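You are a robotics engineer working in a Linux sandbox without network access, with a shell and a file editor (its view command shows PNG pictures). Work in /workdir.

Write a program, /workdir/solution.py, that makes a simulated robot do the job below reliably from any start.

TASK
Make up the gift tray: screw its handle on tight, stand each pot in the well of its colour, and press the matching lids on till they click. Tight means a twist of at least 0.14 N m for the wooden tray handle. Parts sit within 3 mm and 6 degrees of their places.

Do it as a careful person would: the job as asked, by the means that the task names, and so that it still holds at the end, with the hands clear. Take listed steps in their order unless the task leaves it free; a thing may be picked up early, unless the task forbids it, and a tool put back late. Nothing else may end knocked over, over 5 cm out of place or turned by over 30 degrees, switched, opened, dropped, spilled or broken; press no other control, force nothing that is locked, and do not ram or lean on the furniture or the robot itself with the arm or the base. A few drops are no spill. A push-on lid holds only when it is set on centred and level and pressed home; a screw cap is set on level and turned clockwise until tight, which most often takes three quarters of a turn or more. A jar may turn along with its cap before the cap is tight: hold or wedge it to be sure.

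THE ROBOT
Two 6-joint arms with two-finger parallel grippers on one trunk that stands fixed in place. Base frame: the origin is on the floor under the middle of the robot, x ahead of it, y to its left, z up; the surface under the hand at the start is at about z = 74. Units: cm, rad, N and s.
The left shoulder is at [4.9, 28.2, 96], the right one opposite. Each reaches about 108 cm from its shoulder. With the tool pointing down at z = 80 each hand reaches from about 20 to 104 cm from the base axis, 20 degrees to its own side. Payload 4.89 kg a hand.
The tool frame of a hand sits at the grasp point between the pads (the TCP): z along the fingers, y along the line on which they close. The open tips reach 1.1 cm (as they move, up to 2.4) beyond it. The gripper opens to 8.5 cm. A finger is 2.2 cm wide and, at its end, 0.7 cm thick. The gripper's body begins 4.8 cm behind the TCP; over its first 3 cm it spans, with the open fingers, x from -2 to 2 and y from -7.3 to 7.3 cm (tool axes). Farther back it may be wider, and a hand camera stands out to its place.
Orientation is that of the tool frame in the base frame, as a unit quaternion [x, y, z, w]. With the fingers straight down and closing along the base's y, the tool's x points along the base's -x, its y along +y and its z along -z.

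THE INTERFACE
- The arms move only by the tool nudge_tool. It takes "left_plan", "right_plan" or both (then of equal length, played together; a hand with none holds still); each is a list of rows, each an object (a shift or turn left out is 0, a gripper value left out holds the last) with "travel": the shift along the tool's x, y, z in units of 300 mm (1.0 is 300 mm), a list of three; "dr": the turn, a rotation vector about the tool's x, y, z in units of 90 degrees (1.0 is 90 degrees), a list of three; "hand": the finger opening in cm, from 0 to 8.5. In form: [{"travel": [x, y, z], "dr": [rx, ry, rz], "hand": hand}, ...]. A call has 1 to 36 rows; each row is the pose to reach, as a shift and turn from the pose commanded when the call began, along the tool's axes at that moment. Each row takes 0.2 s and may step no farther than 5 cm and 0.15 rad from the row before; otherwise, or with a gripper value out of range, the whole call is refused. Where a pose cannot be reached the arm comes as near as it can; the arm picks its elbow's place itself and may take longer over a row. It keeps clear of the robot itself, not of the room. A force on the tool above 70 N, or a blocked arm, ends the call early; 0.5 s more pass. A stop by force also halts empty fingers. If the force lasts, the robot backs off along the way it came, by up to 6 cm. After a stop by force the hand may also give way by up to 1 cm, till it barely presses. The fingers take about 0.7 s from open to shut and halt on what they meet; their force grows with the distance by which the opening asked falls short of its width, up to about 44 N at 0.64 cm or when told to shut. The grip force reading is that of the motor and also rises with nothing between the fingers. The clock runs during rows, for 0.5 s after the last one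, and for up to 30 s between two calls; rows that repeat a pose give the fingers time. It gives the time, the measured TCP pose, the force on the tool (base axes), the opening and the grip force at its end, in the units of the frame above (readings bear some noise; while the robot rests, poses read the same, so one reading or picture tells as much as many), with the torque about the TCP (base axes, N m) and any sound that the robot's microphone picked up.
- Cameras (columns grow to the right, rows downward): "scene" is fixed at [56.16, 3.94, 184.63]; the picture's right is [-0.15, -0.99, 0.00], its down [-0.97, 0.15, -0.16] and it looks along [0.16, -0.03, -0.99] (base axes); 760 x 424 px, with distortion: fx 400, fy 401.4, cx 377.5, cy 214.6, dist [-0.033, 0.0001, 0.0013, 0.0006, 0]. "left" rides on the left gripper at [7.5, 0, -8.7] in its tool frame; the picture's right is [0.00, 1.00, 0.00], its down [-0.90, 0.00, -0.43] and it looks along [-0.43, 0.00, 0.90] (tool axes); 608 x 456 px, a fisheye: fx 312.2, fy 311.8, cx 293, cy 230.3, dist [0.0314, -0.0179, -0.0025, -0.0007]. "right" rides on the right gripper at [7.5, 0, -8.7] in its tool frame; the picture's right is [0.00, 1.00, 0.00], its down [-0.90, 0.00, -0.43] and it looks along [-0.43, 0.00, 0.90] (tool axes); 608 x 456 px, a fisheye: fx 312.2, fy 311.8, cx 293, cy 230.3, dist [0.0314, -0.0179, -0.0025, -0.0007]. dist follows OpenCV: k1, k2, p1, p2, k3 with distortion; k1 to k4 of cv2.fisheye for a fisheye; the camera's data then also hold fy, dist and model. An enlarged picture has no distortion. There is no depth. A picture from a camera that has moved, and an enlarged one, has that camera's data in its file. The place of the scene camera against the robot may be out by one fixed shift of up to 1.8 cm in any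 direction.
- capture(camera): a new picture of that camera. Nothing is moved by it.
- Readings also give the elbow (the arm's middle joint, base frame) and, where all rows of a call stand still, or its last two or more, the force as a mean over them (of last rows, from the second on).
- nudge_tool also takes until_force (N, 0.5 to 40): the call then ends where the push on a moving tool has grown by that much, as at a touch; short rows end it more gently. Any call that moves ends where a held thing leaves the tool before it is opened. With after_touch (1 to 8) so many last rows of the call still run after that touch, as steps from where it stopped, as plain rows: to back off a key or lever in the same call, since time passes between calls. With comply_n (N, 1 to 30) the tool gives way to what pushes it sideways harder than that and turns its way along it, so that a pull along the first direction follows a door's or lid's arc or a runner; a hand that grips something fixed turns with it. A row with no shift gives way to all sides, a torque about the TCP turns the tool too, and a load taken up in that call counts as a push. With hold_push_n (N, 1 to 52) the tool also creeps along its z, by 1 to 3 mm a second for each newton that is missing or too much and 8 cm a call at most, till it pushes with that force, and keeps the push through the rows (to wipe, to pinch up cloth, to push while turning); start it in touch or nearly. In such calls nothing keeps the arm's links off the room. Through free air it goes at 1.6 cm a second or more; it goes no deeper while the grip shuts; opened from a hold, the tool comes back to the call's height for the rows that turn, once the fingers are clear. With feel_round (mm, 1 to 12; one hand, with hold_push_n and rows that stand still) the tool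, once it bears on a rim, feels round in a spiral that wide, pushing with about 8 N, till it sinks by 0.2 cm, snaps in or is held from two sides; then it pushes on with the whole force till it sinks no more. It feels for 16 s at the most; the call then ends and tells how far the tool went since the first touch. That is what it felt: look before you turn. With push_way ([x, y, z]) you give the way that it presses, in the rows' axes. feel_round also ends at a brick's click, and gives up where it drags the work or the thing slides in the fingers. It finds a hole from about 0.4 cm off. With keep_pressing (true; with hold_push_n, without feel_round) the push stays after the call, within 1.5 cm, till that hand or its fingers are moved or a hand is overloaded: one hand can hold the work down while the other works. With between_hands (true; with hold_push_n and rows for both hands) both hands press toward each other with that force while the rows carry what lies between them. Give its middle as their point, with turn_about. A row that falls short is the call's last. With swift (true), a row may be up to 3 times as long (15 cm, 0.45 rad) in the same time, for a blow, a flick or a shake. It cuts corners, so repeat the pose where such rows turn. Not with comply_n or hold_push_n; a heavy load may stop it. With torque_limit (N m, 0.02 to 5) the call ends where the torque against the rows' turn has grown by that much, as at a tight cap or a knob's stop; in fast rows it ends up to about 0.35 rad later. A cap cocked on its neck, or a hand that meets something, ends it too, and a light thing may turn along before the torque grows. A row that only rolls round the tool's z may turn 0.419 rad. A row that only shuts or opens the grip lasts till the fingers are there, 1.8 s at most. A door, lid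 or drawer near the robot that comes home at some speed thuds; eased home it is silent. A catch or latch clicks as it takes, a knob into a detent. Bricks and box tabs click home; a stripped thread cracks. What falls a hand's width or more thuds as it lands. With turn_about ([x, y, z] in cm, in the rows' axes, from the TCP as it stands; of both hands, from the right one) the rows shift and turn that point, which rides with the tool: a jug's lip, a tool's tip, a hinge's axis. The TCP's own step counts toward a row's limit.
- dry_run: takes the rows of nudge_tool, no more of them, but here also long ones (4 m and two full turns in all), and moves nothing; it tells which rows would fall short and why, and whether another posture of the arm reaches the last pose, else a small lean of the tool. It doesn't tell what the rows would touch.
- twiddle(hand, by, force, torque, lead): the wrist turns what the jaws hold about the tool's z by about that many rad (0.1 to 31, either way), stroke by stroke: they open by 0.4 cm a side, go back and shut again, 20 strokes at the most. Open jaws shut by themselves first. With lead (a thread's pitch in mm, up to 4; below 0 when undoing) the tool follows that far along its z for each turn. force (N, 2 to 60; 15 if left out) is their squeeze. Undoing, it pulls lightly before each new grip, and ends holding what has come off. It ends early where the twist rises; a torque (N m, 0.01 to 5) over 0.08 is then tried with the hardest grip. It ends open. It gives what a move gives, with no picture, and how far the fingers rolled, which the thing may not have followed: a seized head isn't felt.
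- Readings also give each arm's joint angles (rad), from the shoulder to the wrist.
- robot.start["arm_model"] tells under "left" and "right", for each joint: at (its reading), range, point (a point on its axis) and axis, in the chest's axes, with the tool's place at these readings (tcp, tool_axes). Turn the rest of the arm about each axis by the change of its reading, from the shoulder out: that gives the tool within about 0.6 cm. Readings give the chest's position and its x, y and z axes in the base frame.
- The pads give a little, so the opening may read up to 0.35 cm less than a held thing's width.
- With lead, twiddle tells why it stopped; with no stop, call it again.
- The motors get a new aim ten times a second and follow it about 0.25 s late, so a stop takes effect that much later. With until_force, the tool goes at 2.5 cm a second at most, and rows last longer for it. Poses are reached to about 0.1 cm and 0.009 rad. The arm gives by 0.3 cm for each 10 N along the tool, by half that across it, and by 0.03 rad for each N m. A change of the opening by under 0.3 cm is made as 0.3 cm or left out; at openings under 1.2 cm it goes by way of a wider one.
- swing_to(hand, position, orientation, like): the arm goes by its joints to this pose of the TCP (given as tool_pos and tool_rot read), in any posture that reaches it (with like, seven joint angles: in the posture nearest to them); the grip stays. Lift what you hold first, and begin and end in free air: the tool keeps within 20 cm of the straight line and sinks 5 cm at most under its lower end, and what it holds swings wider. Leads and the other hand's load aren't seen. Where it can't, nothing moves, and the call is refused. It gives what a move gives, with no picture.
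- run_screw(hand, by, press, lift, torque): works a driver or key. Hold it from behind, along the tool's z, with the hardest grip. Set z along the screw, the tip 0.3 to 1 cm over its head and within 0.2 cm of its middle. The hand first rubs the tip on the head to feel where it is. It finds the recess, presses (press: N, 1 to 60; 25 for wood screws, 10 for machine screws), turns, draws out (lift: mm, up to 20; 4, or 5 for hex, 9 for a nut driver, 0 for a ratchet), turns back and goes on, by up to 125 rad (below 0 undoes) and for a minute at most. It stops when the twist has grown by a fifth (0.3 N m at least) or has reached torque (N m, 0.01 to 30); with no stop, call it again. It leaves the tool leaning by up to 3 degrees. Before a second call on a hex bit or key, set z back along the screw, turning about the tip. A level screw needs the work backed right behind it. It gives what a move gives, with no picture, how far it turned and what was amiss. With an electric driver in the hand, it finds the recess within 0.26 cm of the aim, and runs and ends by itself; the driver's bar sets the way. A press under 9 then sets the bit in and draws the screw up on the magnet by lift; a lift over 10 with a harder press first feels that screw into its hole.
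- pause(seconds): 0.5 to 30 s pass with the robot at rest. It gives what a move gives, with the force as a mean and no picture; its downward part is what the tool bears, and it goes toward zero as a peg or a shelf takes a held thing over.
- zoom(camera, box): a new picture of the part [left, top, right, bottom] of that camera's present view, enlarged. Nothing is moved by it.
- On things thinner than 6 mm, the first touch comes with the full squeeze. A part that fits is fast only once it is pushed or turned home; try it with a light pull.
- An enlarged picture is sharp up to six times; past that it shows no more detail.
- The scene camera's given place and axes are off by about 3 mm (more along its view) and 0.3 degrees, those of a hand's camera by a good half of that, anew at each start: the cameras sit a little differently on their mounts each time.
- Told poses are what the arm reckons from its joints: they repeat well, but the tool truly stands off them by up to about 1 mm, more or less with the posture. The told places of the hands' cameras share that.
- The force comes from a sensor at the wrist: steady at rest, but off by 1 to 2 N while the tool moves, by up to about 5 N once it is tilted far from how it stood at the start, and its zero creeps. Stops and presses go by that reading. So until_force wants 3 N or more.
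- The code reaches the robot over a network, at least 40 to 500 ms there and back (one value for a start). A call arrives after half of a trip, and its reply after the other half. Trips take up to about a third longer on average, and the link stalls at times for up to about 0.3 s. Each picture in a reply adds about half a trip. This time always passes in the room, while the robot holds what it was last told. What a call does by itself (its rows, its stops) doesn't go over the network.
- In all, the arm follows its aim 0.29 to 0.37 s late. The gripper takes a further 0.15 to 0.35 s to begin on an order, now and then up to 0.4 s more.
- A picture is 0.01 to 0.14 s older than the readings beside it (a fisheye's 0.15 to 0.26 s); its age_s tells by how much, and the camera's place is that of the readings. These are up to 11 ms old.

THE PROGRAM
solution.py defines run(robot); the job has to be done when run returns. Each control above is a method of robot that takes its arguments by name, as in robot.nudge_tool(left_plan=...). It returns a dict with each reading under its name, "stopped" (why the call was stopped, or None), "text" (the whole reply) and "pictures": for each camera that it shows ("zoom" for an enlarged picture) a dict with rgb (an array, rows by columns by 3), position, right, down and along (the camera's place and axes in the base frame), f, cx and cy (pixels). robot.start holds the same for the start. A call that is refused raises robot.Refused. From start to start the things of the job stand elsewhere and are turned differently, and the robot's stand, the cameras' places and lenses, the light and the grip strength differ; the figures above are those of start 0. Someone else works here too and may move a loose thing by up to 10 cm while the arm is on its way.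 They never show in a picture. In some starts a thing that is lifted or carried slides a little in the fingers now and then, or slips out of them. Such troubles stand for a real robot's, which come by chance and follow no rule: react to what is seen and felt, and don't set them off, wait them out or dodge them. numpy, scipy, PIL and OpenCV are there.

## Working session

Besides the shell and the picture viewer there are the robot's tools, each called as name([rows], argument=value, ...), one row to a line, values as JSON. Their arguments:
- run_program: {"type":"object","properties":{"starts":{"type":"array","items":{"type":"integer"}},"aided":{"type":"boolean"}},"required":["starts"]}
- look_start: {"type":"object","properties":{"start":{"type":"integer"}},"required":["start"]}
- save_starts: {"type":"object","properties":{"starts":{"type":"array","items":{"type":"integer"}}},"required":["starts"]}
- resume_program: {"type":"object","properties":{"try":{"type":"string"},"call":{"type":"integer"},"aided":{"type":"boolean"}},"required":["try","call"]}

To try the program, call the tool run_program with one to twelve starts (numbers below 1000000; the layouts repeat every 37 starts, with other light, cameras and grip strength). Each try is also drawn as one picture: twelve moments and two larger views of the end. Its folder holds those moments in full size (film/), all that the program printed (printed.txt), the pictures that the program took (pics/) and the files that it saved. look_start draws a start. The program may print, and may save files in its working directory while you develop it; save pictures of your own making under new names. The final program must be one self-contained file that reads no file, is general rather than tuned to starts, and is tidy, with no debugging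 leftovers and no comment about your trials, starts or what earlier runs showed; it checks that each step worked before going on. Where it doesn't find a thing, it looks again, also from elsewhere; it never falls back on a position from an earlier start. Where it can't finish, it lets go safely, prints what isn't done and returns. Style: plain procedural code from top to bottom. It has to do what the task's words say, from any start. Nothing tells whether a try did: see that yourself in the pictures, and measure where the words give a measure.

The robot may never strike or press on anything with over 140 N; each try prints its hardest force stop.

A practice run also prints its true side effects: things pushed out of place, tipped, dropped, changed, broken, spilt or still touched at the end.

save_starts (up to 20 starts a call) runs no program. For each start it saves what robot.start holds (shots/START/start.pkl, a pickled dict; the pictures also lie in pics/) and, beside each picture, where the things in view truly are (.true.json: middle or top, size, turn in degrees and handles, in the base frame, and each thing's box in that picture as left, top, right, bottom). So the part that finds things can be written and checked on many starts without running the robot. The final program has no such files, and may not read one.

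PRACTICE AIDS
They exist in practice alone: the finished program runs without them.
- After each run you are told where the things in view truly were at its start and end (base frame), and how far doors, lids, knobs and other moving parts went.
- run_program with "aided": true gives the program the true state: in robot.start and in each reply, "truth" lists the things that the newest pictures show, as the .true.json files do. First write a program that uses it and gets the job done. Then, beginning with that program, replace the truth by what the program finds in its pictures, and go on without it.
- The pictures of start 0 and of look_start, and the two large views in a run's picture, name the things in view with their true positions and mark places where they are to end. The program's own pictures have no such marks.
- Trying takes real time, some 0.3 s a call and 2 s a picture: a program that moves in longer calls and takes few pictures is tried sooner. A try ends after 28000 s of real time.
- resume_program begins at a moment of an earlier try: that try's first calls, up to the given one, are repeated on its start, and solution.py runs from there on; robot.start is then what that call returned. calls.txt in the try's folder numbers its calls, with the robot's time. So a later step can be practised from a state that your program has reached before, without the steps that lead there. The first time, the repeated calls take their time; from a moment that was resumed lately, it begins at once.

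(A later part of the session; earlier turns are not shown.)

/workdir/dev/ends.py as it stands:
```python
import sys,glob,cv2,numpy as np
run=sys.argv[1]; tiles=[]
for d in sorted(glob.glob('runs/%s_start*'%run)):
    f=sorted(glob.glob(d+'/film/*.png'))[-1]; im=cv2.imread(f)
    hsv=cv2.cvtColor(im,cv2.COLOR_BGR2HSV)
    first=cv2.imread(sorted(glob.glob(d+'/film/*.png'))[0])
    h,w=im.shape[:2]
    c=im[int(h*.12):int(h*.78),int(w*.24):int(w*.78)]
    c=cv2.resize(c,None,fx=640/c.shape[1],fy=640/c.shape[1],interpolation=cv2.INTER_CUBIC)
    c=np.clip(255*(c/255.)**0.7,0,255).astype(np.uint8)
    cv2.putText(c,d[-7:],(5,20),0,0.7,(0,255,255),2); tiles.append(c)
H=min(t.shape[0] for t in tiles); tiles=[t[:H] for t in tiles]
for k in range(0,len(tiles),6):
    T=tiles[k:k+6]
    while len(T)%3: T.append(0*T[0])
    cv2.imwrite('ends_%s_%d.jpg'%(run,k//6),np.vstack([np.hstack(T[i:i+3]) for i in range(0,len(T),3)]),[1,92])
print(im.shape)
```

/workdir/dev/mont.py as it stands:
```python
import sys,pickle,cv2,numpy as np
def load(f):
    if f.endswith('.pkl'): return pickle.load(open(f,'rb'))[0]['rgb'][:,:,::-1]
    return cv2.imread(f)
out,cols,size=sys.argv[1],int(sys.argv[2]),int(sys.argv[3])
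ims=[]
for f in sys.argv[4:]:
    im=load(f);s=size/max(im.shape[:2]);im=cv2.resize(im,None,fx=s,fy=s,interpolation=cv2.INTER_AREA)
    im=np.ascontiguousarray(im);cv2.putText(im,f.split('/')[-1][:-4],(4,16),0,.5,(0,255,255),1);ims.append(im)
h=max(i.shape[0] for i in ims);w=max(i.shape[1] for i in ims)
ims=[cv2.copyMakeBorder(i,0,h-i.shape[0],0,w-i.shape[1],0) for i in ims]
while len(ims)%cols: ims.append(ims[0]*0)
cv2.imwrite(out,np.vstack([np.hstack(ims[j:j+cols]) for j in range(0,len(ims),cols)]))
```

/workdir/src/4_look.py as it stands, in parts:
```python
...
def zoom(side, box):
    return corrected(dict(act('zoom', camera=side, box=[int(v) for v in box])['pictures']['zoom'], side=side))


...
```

```bash
cd /workdir && python dev/ends.py 039 >/dev/null; python - <<'E'
import glob,json,subprocess,shutil
L=sorted(glob.glob('/workdir/runs/039_start205/pics/*_zoom.json'),key=lambda f:int(f.split('/')[-1].split('_')[0]))
J=[json.load(open(f)) for f in L]
hi=[j['position'][2]>109 and 390<j['f']<400 for j in J]
for i in range(1,len(L)):
    if hi[i] and not hi[i-1]:
        for k in range(i-9,i): print(k,L[k].split('/')[-1],J[k]['position'],J[k]['along'],J[k]['f'])
        subprocess.run(['python','/workdir/dev/mont.py','/workdir/tmp_a.jpg','4','450']+[f[:-4]+'png' for f in L[i-8:i]])
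E
awk '{printf "%s:%s:%s ", $1,$2,substr($4,1,1)} END{print ""}' runs/039_start205/calls.txt | tr ' ' '\n' | sed -n '95,190p' | tr '\n' ' '
```

```text
25 087_zoom.json [77.68, -24.84, 93.94] [0.0823, -0.1297, -0.9882] 740.4
26 091_zoom.json [77.73, -24.81, 88.3] [0.0828, -0.1288, -0.9882] 544.2
27 096_zoom.json [85.04, -19.2, 88.11] [0.0336, 0.9848, -0.1701] 420.5
28 099_zoom.json [84.92, -19.39, 84.54] [0.0426, 0.9857, -0.1636] 541.9
29 103_zoom.json [84.74, -22.7, 86.91] [0.0433, 0.9855, -0.1634] 673.4
30 115_zoom.json [87.27, -13.96, 98.69] [-0.1018, 0.4232, -0.9003] 426.0
31 138_zoom.json [68.78, 12.33, 90.7] [0.2075, 0.5087, -0.8356] 1006.6
32 141_zoom.json [68.85, 12.38, 85.8] [0.2057, 0.5148, -0.8322] 802.9
33 148_zoom.json [82.6, -12.16, 89.09] [0.5563, -0.04, -0.83] 294.9
95:347.9:t 96:360.9:t 97:362.8:n 98:364.1:n 99:370.3:n 100:371.4:n 101:372.7:n 102:375.3:n 103:380.6:n 104:381.7:n 105:387.1:n 106:389.2:n 107:390.9:n 108:391.2:z 109:393.4:n 110:396.7:n 111:397.0:z 112:399.7:n 113:401.6:n 114:406.9:n 115:412.3:n 116:413.4:n 117:413.7:z 118:416.8:n 119:422.9:n 120:428.1:n 121:429.4:n 122:432.9:n 123:434.8:n 124:436.1:n 125:441.4:n 126:443.3:n 127:445.4:n 128:450.4:n 129:450.6:z 130:451.0:z 131:453.4:n 132:453.7:z 133:454.0:z 134:456.3:n 135:456.5:z 136:456.9:z 137:462.4:n 138:463.4:n 139:465.3:n 140:470.2:n 141:471.3:n 142:471.6:z 143:471.9:z 144:474.2:n 145:475.3:n 146:475.5:z 147:475.9:z 148:478.3:n 149:478.5:z 150:478.9:z 151:484.3:n 152:485.4:n 153:495.6:n 154:500.0:n 155:500.2:z 156:503.9:n 157:504.1:z 158:509.6:n 159:511.0:n 160:511.3:z 161:532.2:n 162:537.5:n 163:539.6:n 164:540.7:n 165:542.6:n 166:542.9:z 167:544.3:n 168:547.1:n 169:547.4:z 170:549.7:n 171:551.7:n 172:557.0:n 173:562.3:n 174:566.8:n 175:567.1:z 176:569.2:n 177:570.3:n 178:573.8:n 179:575.6:n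 180:576.9:n 181:577.2:z 182:580.0:n 183:584.1:n 184:585.2:n 185:586.6:n 186:586.9:z 187:588.2:n 188:591.5:n 189:591.8:z 190:594.5:n 
```

View /workdir/tmp_a.jpg

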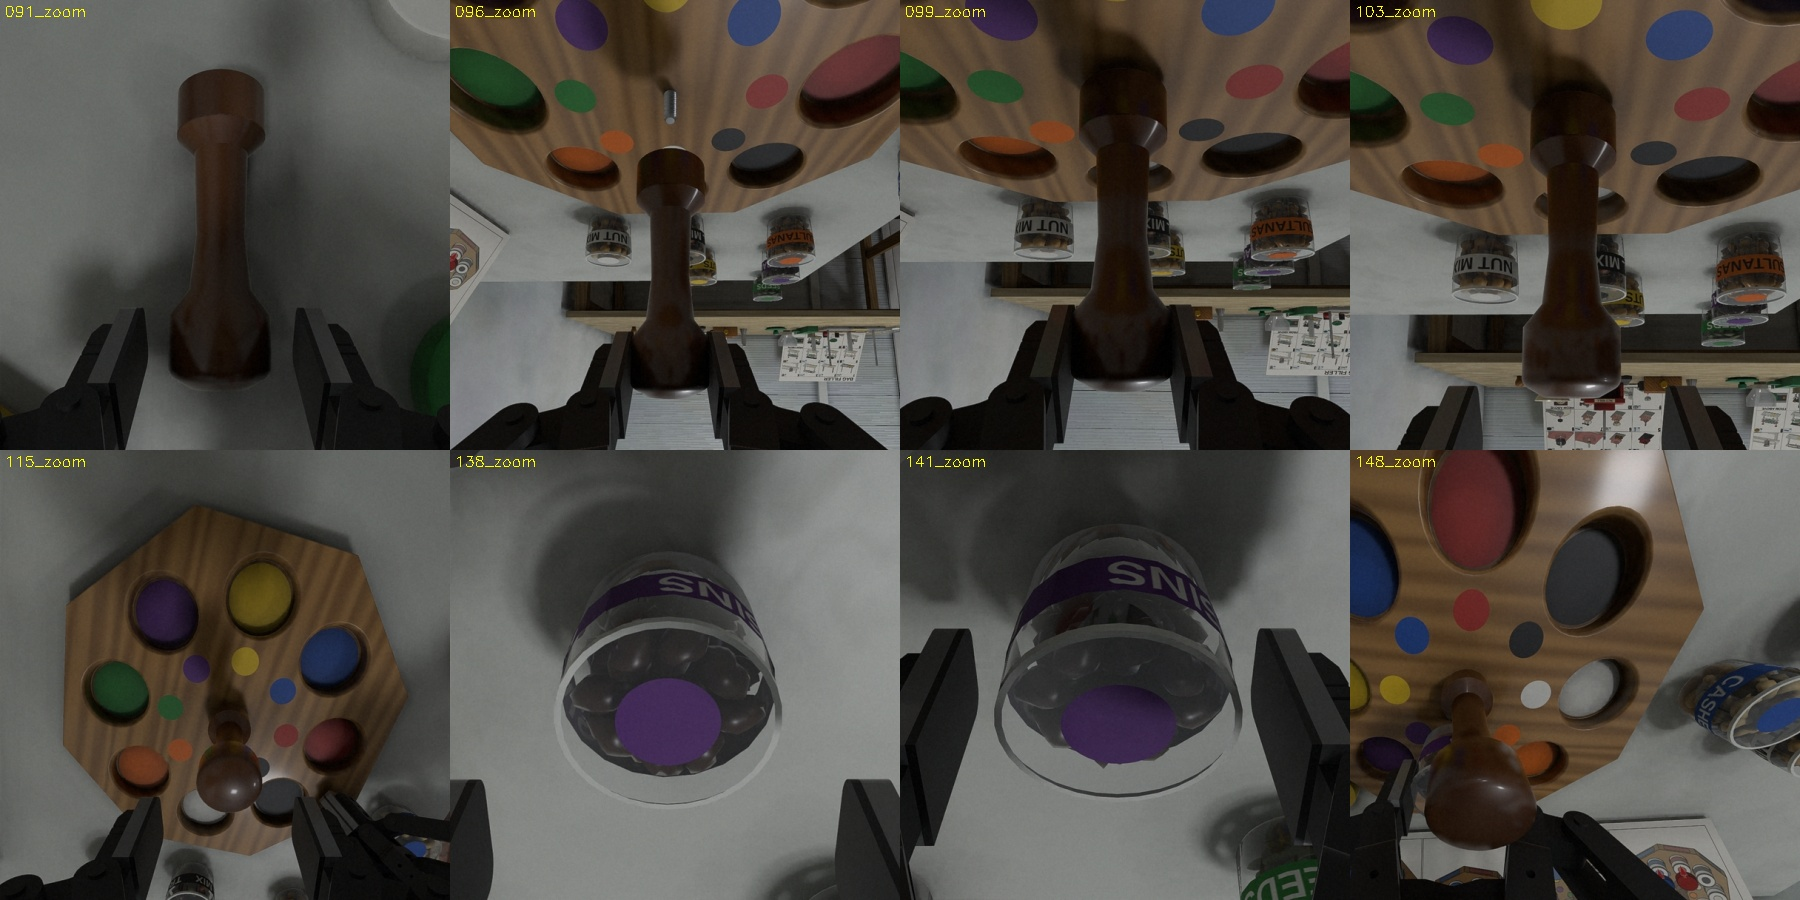

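View /workdir/runs/039_start205/film.png

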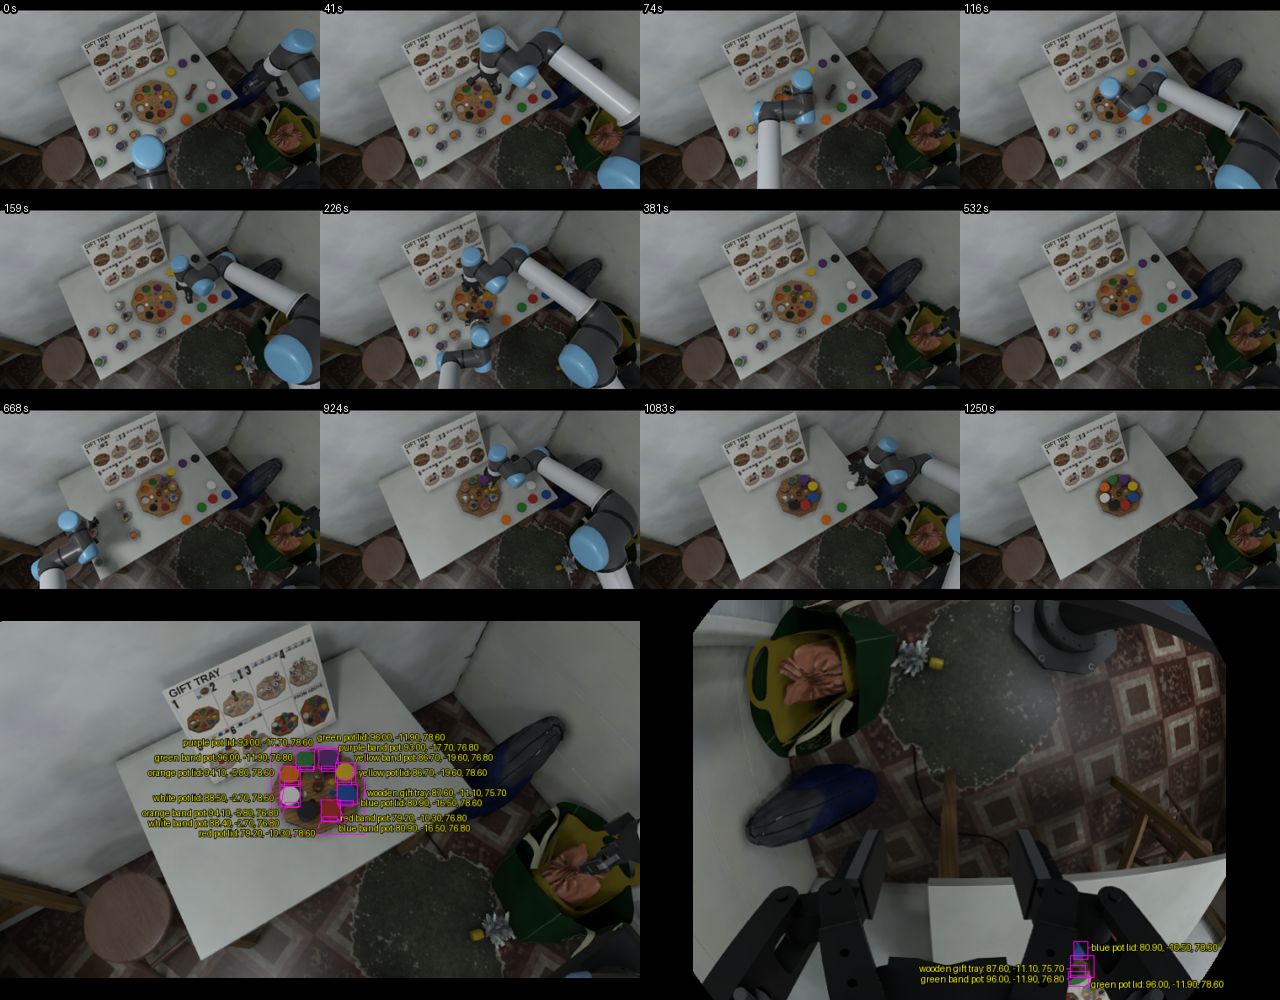

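```bash
cd /workdir && cat > solution.py <<'E'
def run(robot):
    r = robot.start
    for s in ('left', 'right'):
        print(s, r[s + '_tool_pos'], r[s + '_tool_rot'], 'F', r[s + '_contact_force'], 'T', r[s + '_torque'], 'gap', r[s + '_finger_gap'], r.get('stopped'))
    robot.pause(seconds=0.5)
E
```

```text
(no output)
```

resume_program(try="039_start205", call=114)

```text
start 205: the program ran to its end; ended at 408 s after 1 calls; force stops 0; side effects: gift pot purple is still touched; gift pot blue does not stay where it was left; picture: runs/040_start205/film.png
truly, at the start (base frame, cm): wooden gift tray middle [85.5, -6.5, 75.7], turned -90.0 degrees; red band pot middle [85.7, 30.1, 76.1], turned -105.0 degrees; blue band pot middle [68.0, -0.2, 76.1], turned -72.0 degrees; yellow band pot middle [82.7, 21.1, 76.1], turned -85.0 degrees; purple band pot middle [72.1, 20.6, 76.1], turned 101.0 degrees; green band pot middle [70.4, 33.3, 76.1], turned 7.0 degrees; orange band pot middle [73.6, 12.2, 76.1], turned 14.0 degrees; white band pot middle [92.6, 11.7, 76.1], turned -179.0 degrees; black band pot middle [84.9, 11.3, 76.1], turned 107.0 degrees; red pot lid middle [69.8, -36.4, 74.6], turned -178.0 degrees; blue pot lid middle [68.1, -44.8, 74.6], turned 168.0 degrees; yellow pot lid middle [97.0, -25.0, 74.6], turned 113.0 degrees; purple pot lid middle [98.5, -34.5, 74.6], turned -165.0 degrees; green pot lid middle [68.8, -28.0, 74.6], turned 172.0 degrees; orange pot lid middle [67.3, -16.5, 74.6], turned 157.0 degrees; white pot lid middle [77.2, -40.5, 74.6], turned -93.0 degrees
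truly, at the end (base frame, cm): wooden gift tray middle [88.9, -9.7, 75.7], turned -94.0 degrees; red band pot middle [85.7, 30.1, 76.1], turned -105.0 degrees; blue band pot middle [79.7, 1.3, 76.5], turned -64.0 degrees; yellow band pot middle [82.7, 21.1, 76.1], turned -85.0 degrees; purple band pot middle [75.9, 2.8, 79.3], turned 69.0 degrees; green band pot middle [70.4, 33.3, 76.1], turned 7.0 degrees; orange band pot middle [73.6, 12.2, 76.1], turned 14.0 degrees; white band pot middle [92.6, 11.7, 76.1], turned -179.0 degrees; black band pot middle [84.9, 11.3, 76.1], turned 107.0 degrees; red pot lid middle [69.8, -36.4, 74.6], turned -178.0 degrees; blue pot lid middle [68.1, -44.8, 74.6], turned 168.0 degrees; yellow pot lid middle [97.0, -25.0, 74.6], turned 113.0 degrees; purple pot lid middle [98.5, -34.5, 74.6], turned -165.0 degrees; green pot lid middle [68.8, -28.0, 74.6], turned 172.0 degrees; orange pot lid middle [67.3, -16.5, 74.6], turned 157.0 degrees; white pot lid middle [77.2, -40.5, 74.6], turned -93.0 degrees
left [35.97, 46.06, 102.02] [0.001, 1.0, 0.0, 0.001] F [0.7, 0.0, -0.2] T [0.0, 0.09, -0.01] gap 0.0 None
right [75.82, 2.72, 81.53] [-0.301, 0.951, 0.027, 0.067] F [-2.3, 0.9, -0.2] T [0.13, 0.01, 0.04] gap 4.42 None
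```

resume_program(try="039_start205", call=104)

```text
start 205: the program ran to its end; ended at 383 s after 1 calls; force stops 0; side effects: none; picture: runs/041_start205/film.png
truly, at the start (base frame, cm): wooden gift tray middle [85.5, -6.5, 75.7], turned -90.0 degrees; red band pot middle [85.7, 30.1, 76.1], turned -105.0 degrees; blue band pot middle [68.0, -0.2, 76.1], turned -72.0 degrees; yellow band pot middle [82.7, 21.1, 76.1], turned -85.0 degrees; purple band pot middle [72.1, 20.6, 76.1], turned 101.0 degrees; green band pot middle [70.4, 33.3, 76.1], turned 7.0 degrees; orange band pot middle [73.6, 12.2, 76.1], turned 14.0 degrees; white band pot middle [92.6, 11.7, 76.1], turned -179.0 degrees; black band pot middle [84.9, 11.3, 76.1], turned 107.0 degrees; red pot lid middle [69.8, -36.4, 74.6], turned -178.0 degrees; blue pot lid middle [68.1, -44.8, 74.6], turned 168.0 degrees; yellow pot lid middle [97.0, -25.0, 74.6], turned 113.0 degrees; purple pot lid middle [98.5, -34.5, 74.6], turned -165.0 degrees; green pot lid middle [68.8, -28.0, 74.6], turned 172.0 degrees; orange pot lid middle [67.3, -16.5, 74.6], turned 157.0 degrees; white pot lid middle [77.2, -40.5, 74.6], turned -93.0 degrees
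truly, at the end (base frame, cm): wooden gift tray middle [85.5, -6.8, 75.7], turned -90.0 degrees; red band pot middle [85.7, 30.1, 76.1], turned -105.0 degrees; blue band pot middle [68.0, -0.2, 76.1], turned -72.0 degrees; yellow band pot middle [82.7, 21.1, 76.1], turned -85.0 degrees; purple band pot middle [72.1, 20.6, 76.1], turned 101.0 degrees; green band pot middle [70.4, 33.3, 76.1], turned 7.0 degrees; orange band pot middle [73.6, 12.2, 76.1], turned 14.0 degrees; white band pot middle [92.6, 11.7, 76.1], turned -179.0 degrees; black band pot middle [84.9, 11.3, 76.1], turned 107.0 degrees; red pot lid middle [69.8, -36.4, 74.6], turned -178.0 degrees; blue pot lid middle [68.1, -44.8, 74.6], turned 168.0 degrees; yellow pot lid middle [97.0, -25.0, 74.6], turned 113.0 degrees; purple pot lid middle [98.5, -34.5, 74.6], turned -165.0 degrees; green pot lid middle [68.8, -28.0, 74.6], turned 172.0 degrees; orange pot lid middle [67.3, -16.5, 74.6], turned 157.0 degrees; white pot lid middle [77.2, -40.5, 74.6], turned -93.0 degrees
left [35.98, 46.08, 102.01] [0.001, 1.0, 0.0, 0.001] F [1.1, -0.3, 0.4] T [0.05, 0.16, -0.03] gap 0.0 None
right [36.08, -45.99, 101.94] [0.002, 1.0, 0.002, 0.0] F [0.3, -0.4, -0.2] T [0.06, 0.05, -0.01] gap 5.47 None
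```

resume_program(try="039_start205", call=112)

```text
start 205: the program ran to its end; ended at 401 s after 1 calls; force stops 0; side effects: gift pot purple is still touched; picture: runs/042_start205/film.png
truly, at the start (base frame, cm): wooden gift tray middle [85.5, -6.5, 75.7], turned -90.0 degrees; red band pot middle [85.7, 30.1, 76.1], turned -105.0 degrees; blue band pot middle [68.0, -0.2, 76.1], turned -72.0 degrees; yellow band pot middle [82.7, 21.1, 76.1], turned -85.0 degrees; purple band pot middle [72.1, 20.6, 76.1], turned 101.0 degrees; green band pot middle [70.4, 33.3, 76.1], turned 7.0 degrees; orange band pot middle [73.6, 12.2, 76.1], turned 14.0 degrees; white band pot middle [92.6, 11.7, 76.1], turned -179.0 degrees; black band pot middle [84.9, 11.3, 76.1], turned 107.0 degrees; red pot lid middle [69.8, -36.4, 74.6], turned -178.0 degrees; blue pot lid middle [68.1, -44.8, 74.6], turned 168.0 degrees; yellow pot lid middle [97.0, -25.0, 74.6], turned 113.0 degrees; purple pot lid middle [98.5, -34.5, 74.6], turned -165.0 degrees; green pot lid middle [68.8, -28.0, 74.6], turned 172.0 degrees; orange pot lid middle [67.3, -16.5, 74.6], turned 157.0 degrees; white pot lid middle [77.2, -40.5, 74.6], turned -93.0 degrees
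truly, at the end (base frame, cm): wooden gift tray middle [85.5, -6.8, 75.7], turned -90.0 degrees; red band pot middle [85.7, 30.1, 76.1], turned -105.0 degrees; blue band pot middle [71.7, 5.7, 76.1], turned -70.0 degrees; yellow band pot middle [82.7, 21.1, 76.1], turned -85.0 degrees; purple band pot middle [72.2, 20.6, 76.1], turned 102.0 degrees; green band pot middle [70.4, 33.3, 76.1], turned 7.0 degrees; orange band pot middle [73.6, 12.2, 76.1], turned 14.0 degrees; white band pot middle [92.6, 11.7, 76.1], turned -179.0 degrees; black band pot middle [84.9, 11.3, 76.1], turned 107.0 degrees; red pot lid middle [69.8, -36.4, 74.6], turned -178.0 degrees; blue pot lid middle [68.1, -44.8, 74.6], turned 168.0 degrees; yellow pot lid middle [97.0, -25.0, 74.6], turned 113.0 degrees; purple pot lid middle [98.5, -34.5, 74.6], turned -165.0 degrees; green pot lid middle [68.8, -28.0, 74.6], turned 172.0 degrees; orange pot lid middle [67.3, -16.5, 74.6], turned 157.0 degrees; white pot lid middle [77.2, -40.5, 74.6], turned -93.0 degrees
left [35.97, 46.06, 102.02] [0.001, 1.0, 0.0, 0.001] F [0.9, -0.5, 0.1] T [0.07, 0.12, -0.01] gap 0.0 None
right [72.07, 20.44, 78.26] [-0.559, 0.826, 0.042, 0.058] F [0.6, -0.8, 3.2] T [0.13, 0.12, 0.01] gap 4.45 None
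```

```bash
cd /workdir && cat > solution.py <<'E'
import numpy as np, cv2
from scipy.spatial.transform import Rotation as R
def run(robot):
    r = robot.start
    p = robot.capture(camera='scene')['pictures']['scene']; cv2.imwrite('a_scene.png', p['rgb'][:, :, ::-1]); print(p['position'])
    p = robot.capture(camera='left')['pictures']['left']; cv2.imwrite('b_left.png', p['rgb'][:, :, ::-1])
    Q0 = R.from_quat(r['left_tool_rot']); p0 = np.array(r['left_tool_pos'])
    Q1 = R.from_euler('z', -0.6) * R.from_euler('y', np.pi - 0.6); p1 = np.array([40, 44, 106])
    v = (Q0.inv() * Q1).as_rotvec(); t = Q0.inv().apply(p1 - p0)
    r = robot.nudge_tool(left_plan=[{'travel': (t * s / 30).tolist(), 'dr': (v * s / (np.pi / 2)).tolist()} for s in np.linspace(0.1, 1, 10)])
    print(r['left_tool_pos'], r['left_elbow'], r['left_joint angles'], list(r['pictures']))
    p = robot.capture(camera='left')['pictures']['left']; cv2.imwrite('c_left.png', p['rgb'][:, :, ::-1])
    p = robot.zoom(camera='left', box=[170, 120, 420, 330])['pictures']['zoom']; cv2.imwrite('d_zoom.png', p['rgb'][:, :, ::-1])
E
```

```text
(no output)
```

resume_program(try="039_start205", call=112)

```text
start 205: the program ran to its end; ended at 404 s after 5 calls; force stops 0; side effects: gift pot purple is still touched; picture: runs/043_start205/film.png
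truly, at the start (base frame, cm): wooden gift tray middle [85.5, -6.5, 75.7], turned -90.0 degrees; red band pot middle [85.7, 30.1, 76.1], turned -105.0 degrees; blue band pot middle [68.0, -0.2, 76.1], turned -72.0 degrees; yellow band pot middle [82.7, 21.1, 76.1], turned -85.0 degrees; purple band pot middle [72.1, 20.6, 76.1], turned 101.0 degrees; green band pot middle [70.4, 33.3, 76.1], turned 7.0 degrees; orange band pot middle [73.6, 12.2, 76.1], turned 14.0 degrees; white band pot middle [92.6, 11.7, 76.1], turned -179.0 degrees; black band pot middle [84.9, 11.3, 76.1], turned 107.0 degrees; red pot lid middle [69.8, -36.4, 74.6], turned -178.0 degrees; blue pot lid middle [68.1, -44.8, 74.6], turned 168.0 degrees; yellow pot lid middle [97.0, -25.0, 74.6], turned 113.0 degrees; purple pot lid middle [98.5, -34.5, 74.6], turned -165.0 degrees; green pot lid middle [68.8, -28.0, 74.6], turned 172.0 degrees; orange pot lid middle [67.3, -16.5, 74.6], turned 157.0 degrees; white pot lid middle [77.2, -40.5, 74.6], turned -93.0 degrees
truly, at the end (base frame, cm): wooden gift tray middle [85.5, -6.8, 75.7], turned -90.0 degrees; red band pot middle [85.7, 30.1, 76.1], turned -105.0 degrees; blue band pot middle [71.7, 5.7, 76.1], turned -70.0 degrees; yellow band pot middle [82.7, 21.1, 76.1], turned -85.0 degrees; purple band pot middle [72.1, 20.6, 76.1], turned 102.0 degrees; green band pot middle [70.4, 33.3, 76.1], turned 7.0 degrees; orange band pot middle [73.6, 12.2, 76.1], turned 14.0 degrees; white band pot middle [92.6, 11.7, 76.1], turned -179.0 degrees; black band pot middle [84.9, 11.3, 76.1], turned 107.0 degrees; red pot lid middle [69.8, -36.4, 74.6], turned -178.0 degrees; blue pot lid middle [68.1, -44.8, 74.6], turned 168.0 degrees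; yellow pot lid middle [97.0, -25.0, 74.6], turned 113.0 degrees; purple pot lid middle [98.5, -34.5, 74.6], turned -165.0 degrees; green pot lid middle [68.8, -28.0, 74.6], turned 172.0 degrees; orange pot lid middle [67.3, -16.5, 74.6], turned 157.0 degrees; white pot lid middle [77.2, -40.5, 74.6], turned -93.0 degrees
[ 49.3   11.03 177.72]
[40.07, 44.04, 106.0] [-9.39, 18.2, 127.69] [-0.97, -0.73, 0.0, 2.344, 1.62, 0.976, -1.562] []
```

```bash
cd /workdir && cp dev/final.py solution.py && cd runs/043_start205 && python ../../dev/mont.py /workdir/tmp_a.jpg 2 700 a_scene.png b_left.png c_left.png d_zoom.png; cd ..; for d in 039_start*; do python -c "
import json;j=json.load(open('$d/pics/000_scene.json'));print(j['position'],end=' ')"; done
```

```text
[55.32, -12.24, 183.04] [49.3, 11.03, 177.72] [50.38, -9.1, 178.47] [52.6, -20.03, 175.32] [49.28, 3.56, 183.04] [56.35, -2.78, 182.82] [53.56, -14.9, 181.72] [54.36, -33.43, 178.74] [55.9, 10.12, 184.01] [8.75, -96.13, 219.89] [58.81, 17.77, 185.66] [53.55, 15.23, 178.67] 
```

View /workdir/tmp_a.jpg

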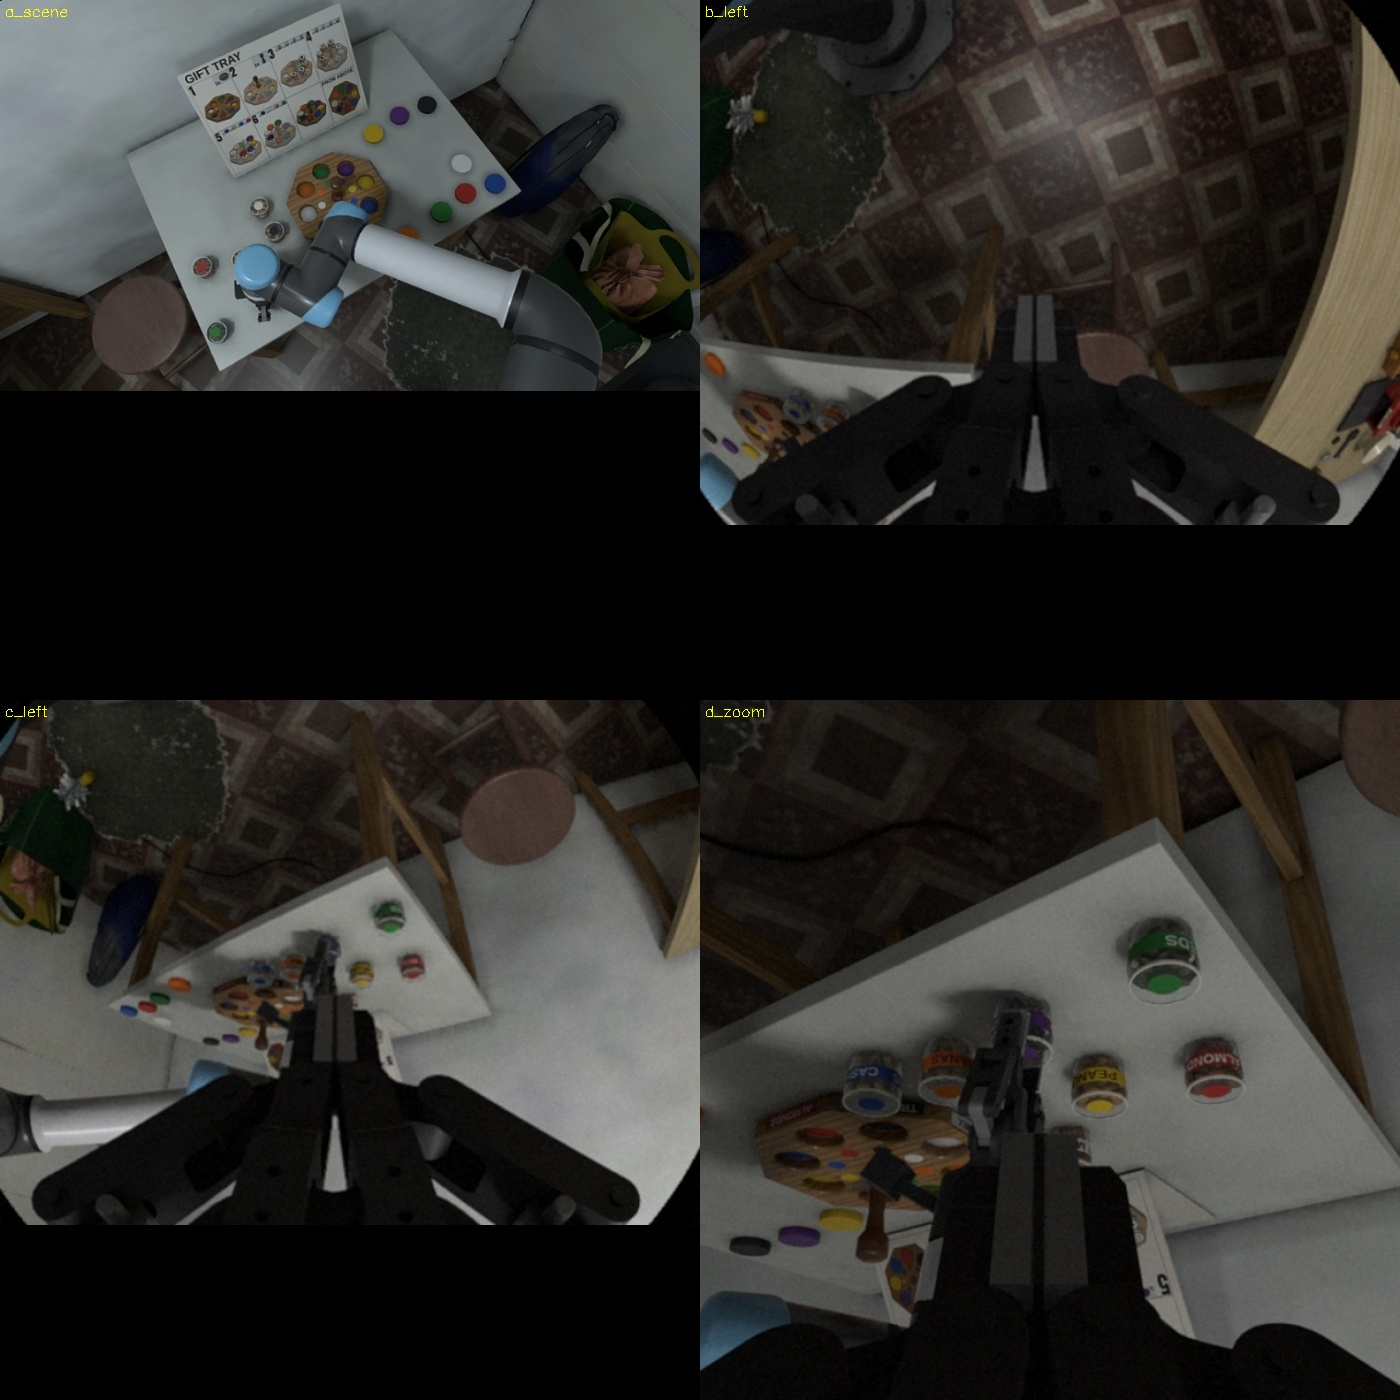

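```bash
cd /workdir; ls; cmp solution.py dev/final.py && echo same; cmp solution.py old/solution_039.py && echo same039; wc -l src/*.py
```

```text
__pycache__
dev
ends_034_0.jpg
ends_034_1.jpg
ends_037_0.jpg
ends_037_1.jpg
ends_039_0.jpg
ends_039_1.jpg
old
pics
runs
shots
solution.py
src
start0
tmp
tmp_a.jpg
tmp_b.jpg
same
same039
  202 src/1_model.py
  332 src/2_see.py
  277 src/3_move.py
  197 src/4_look.py
  385 src/5_job.py
 1393 total
```

```bash
cd /workdir; find . -name 'ends_039*'; cat dev/ends.py
```

```text
./ends_039_1.jpg
./ends_039_0.jpg
import sys,glob,cv2,numpy as np
run=sys.argv[1]; tiles=[]
for d in sorted(glob.glob('runs/%s_start*'%run)):
    f=sorted(glob.glob(d+'/film/*.png'))[-1]; im=cv2.imread(f)
    hsv=cv2.cvtColor(im,cv2.COLOR_BGR2HSV)
    first=cv2.imread(sorted(glob.glob(d+'/film/*.png'))[0])
    h,w=im.shape[:2]
    c=im[int(h*.12):int(h*.78),int(w*.24):int(w*.78)]
    c=cv2.resize(c,None,fx=640/c.shape[1],fy=640/c.shape[1],interpolation=cv2.INTER_CUBIC)
    c=np.clip(255*(c/255.)**0.7,0,255).astype(np.uint8)
    cv2.putText(c,d[-7:],(5,20),0,0.7,(0,255,255),2); tiles.append(c)
H=min(t.shape[0] for t in tiles); tiles=[t[:H] for t in tiles]
for k in range(0,len(tiles),6):
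    T=tiles[k:k+6]
    while len(T)%3: T.append(0*T[0])
    cv2.imwrite('ends_%s_%d.jpg'%(run,k//6),np.vstack([np.hstack(T[i:i+3]) for i in range(0,len(T),3)]),[1,92])
print(im.shape)
```

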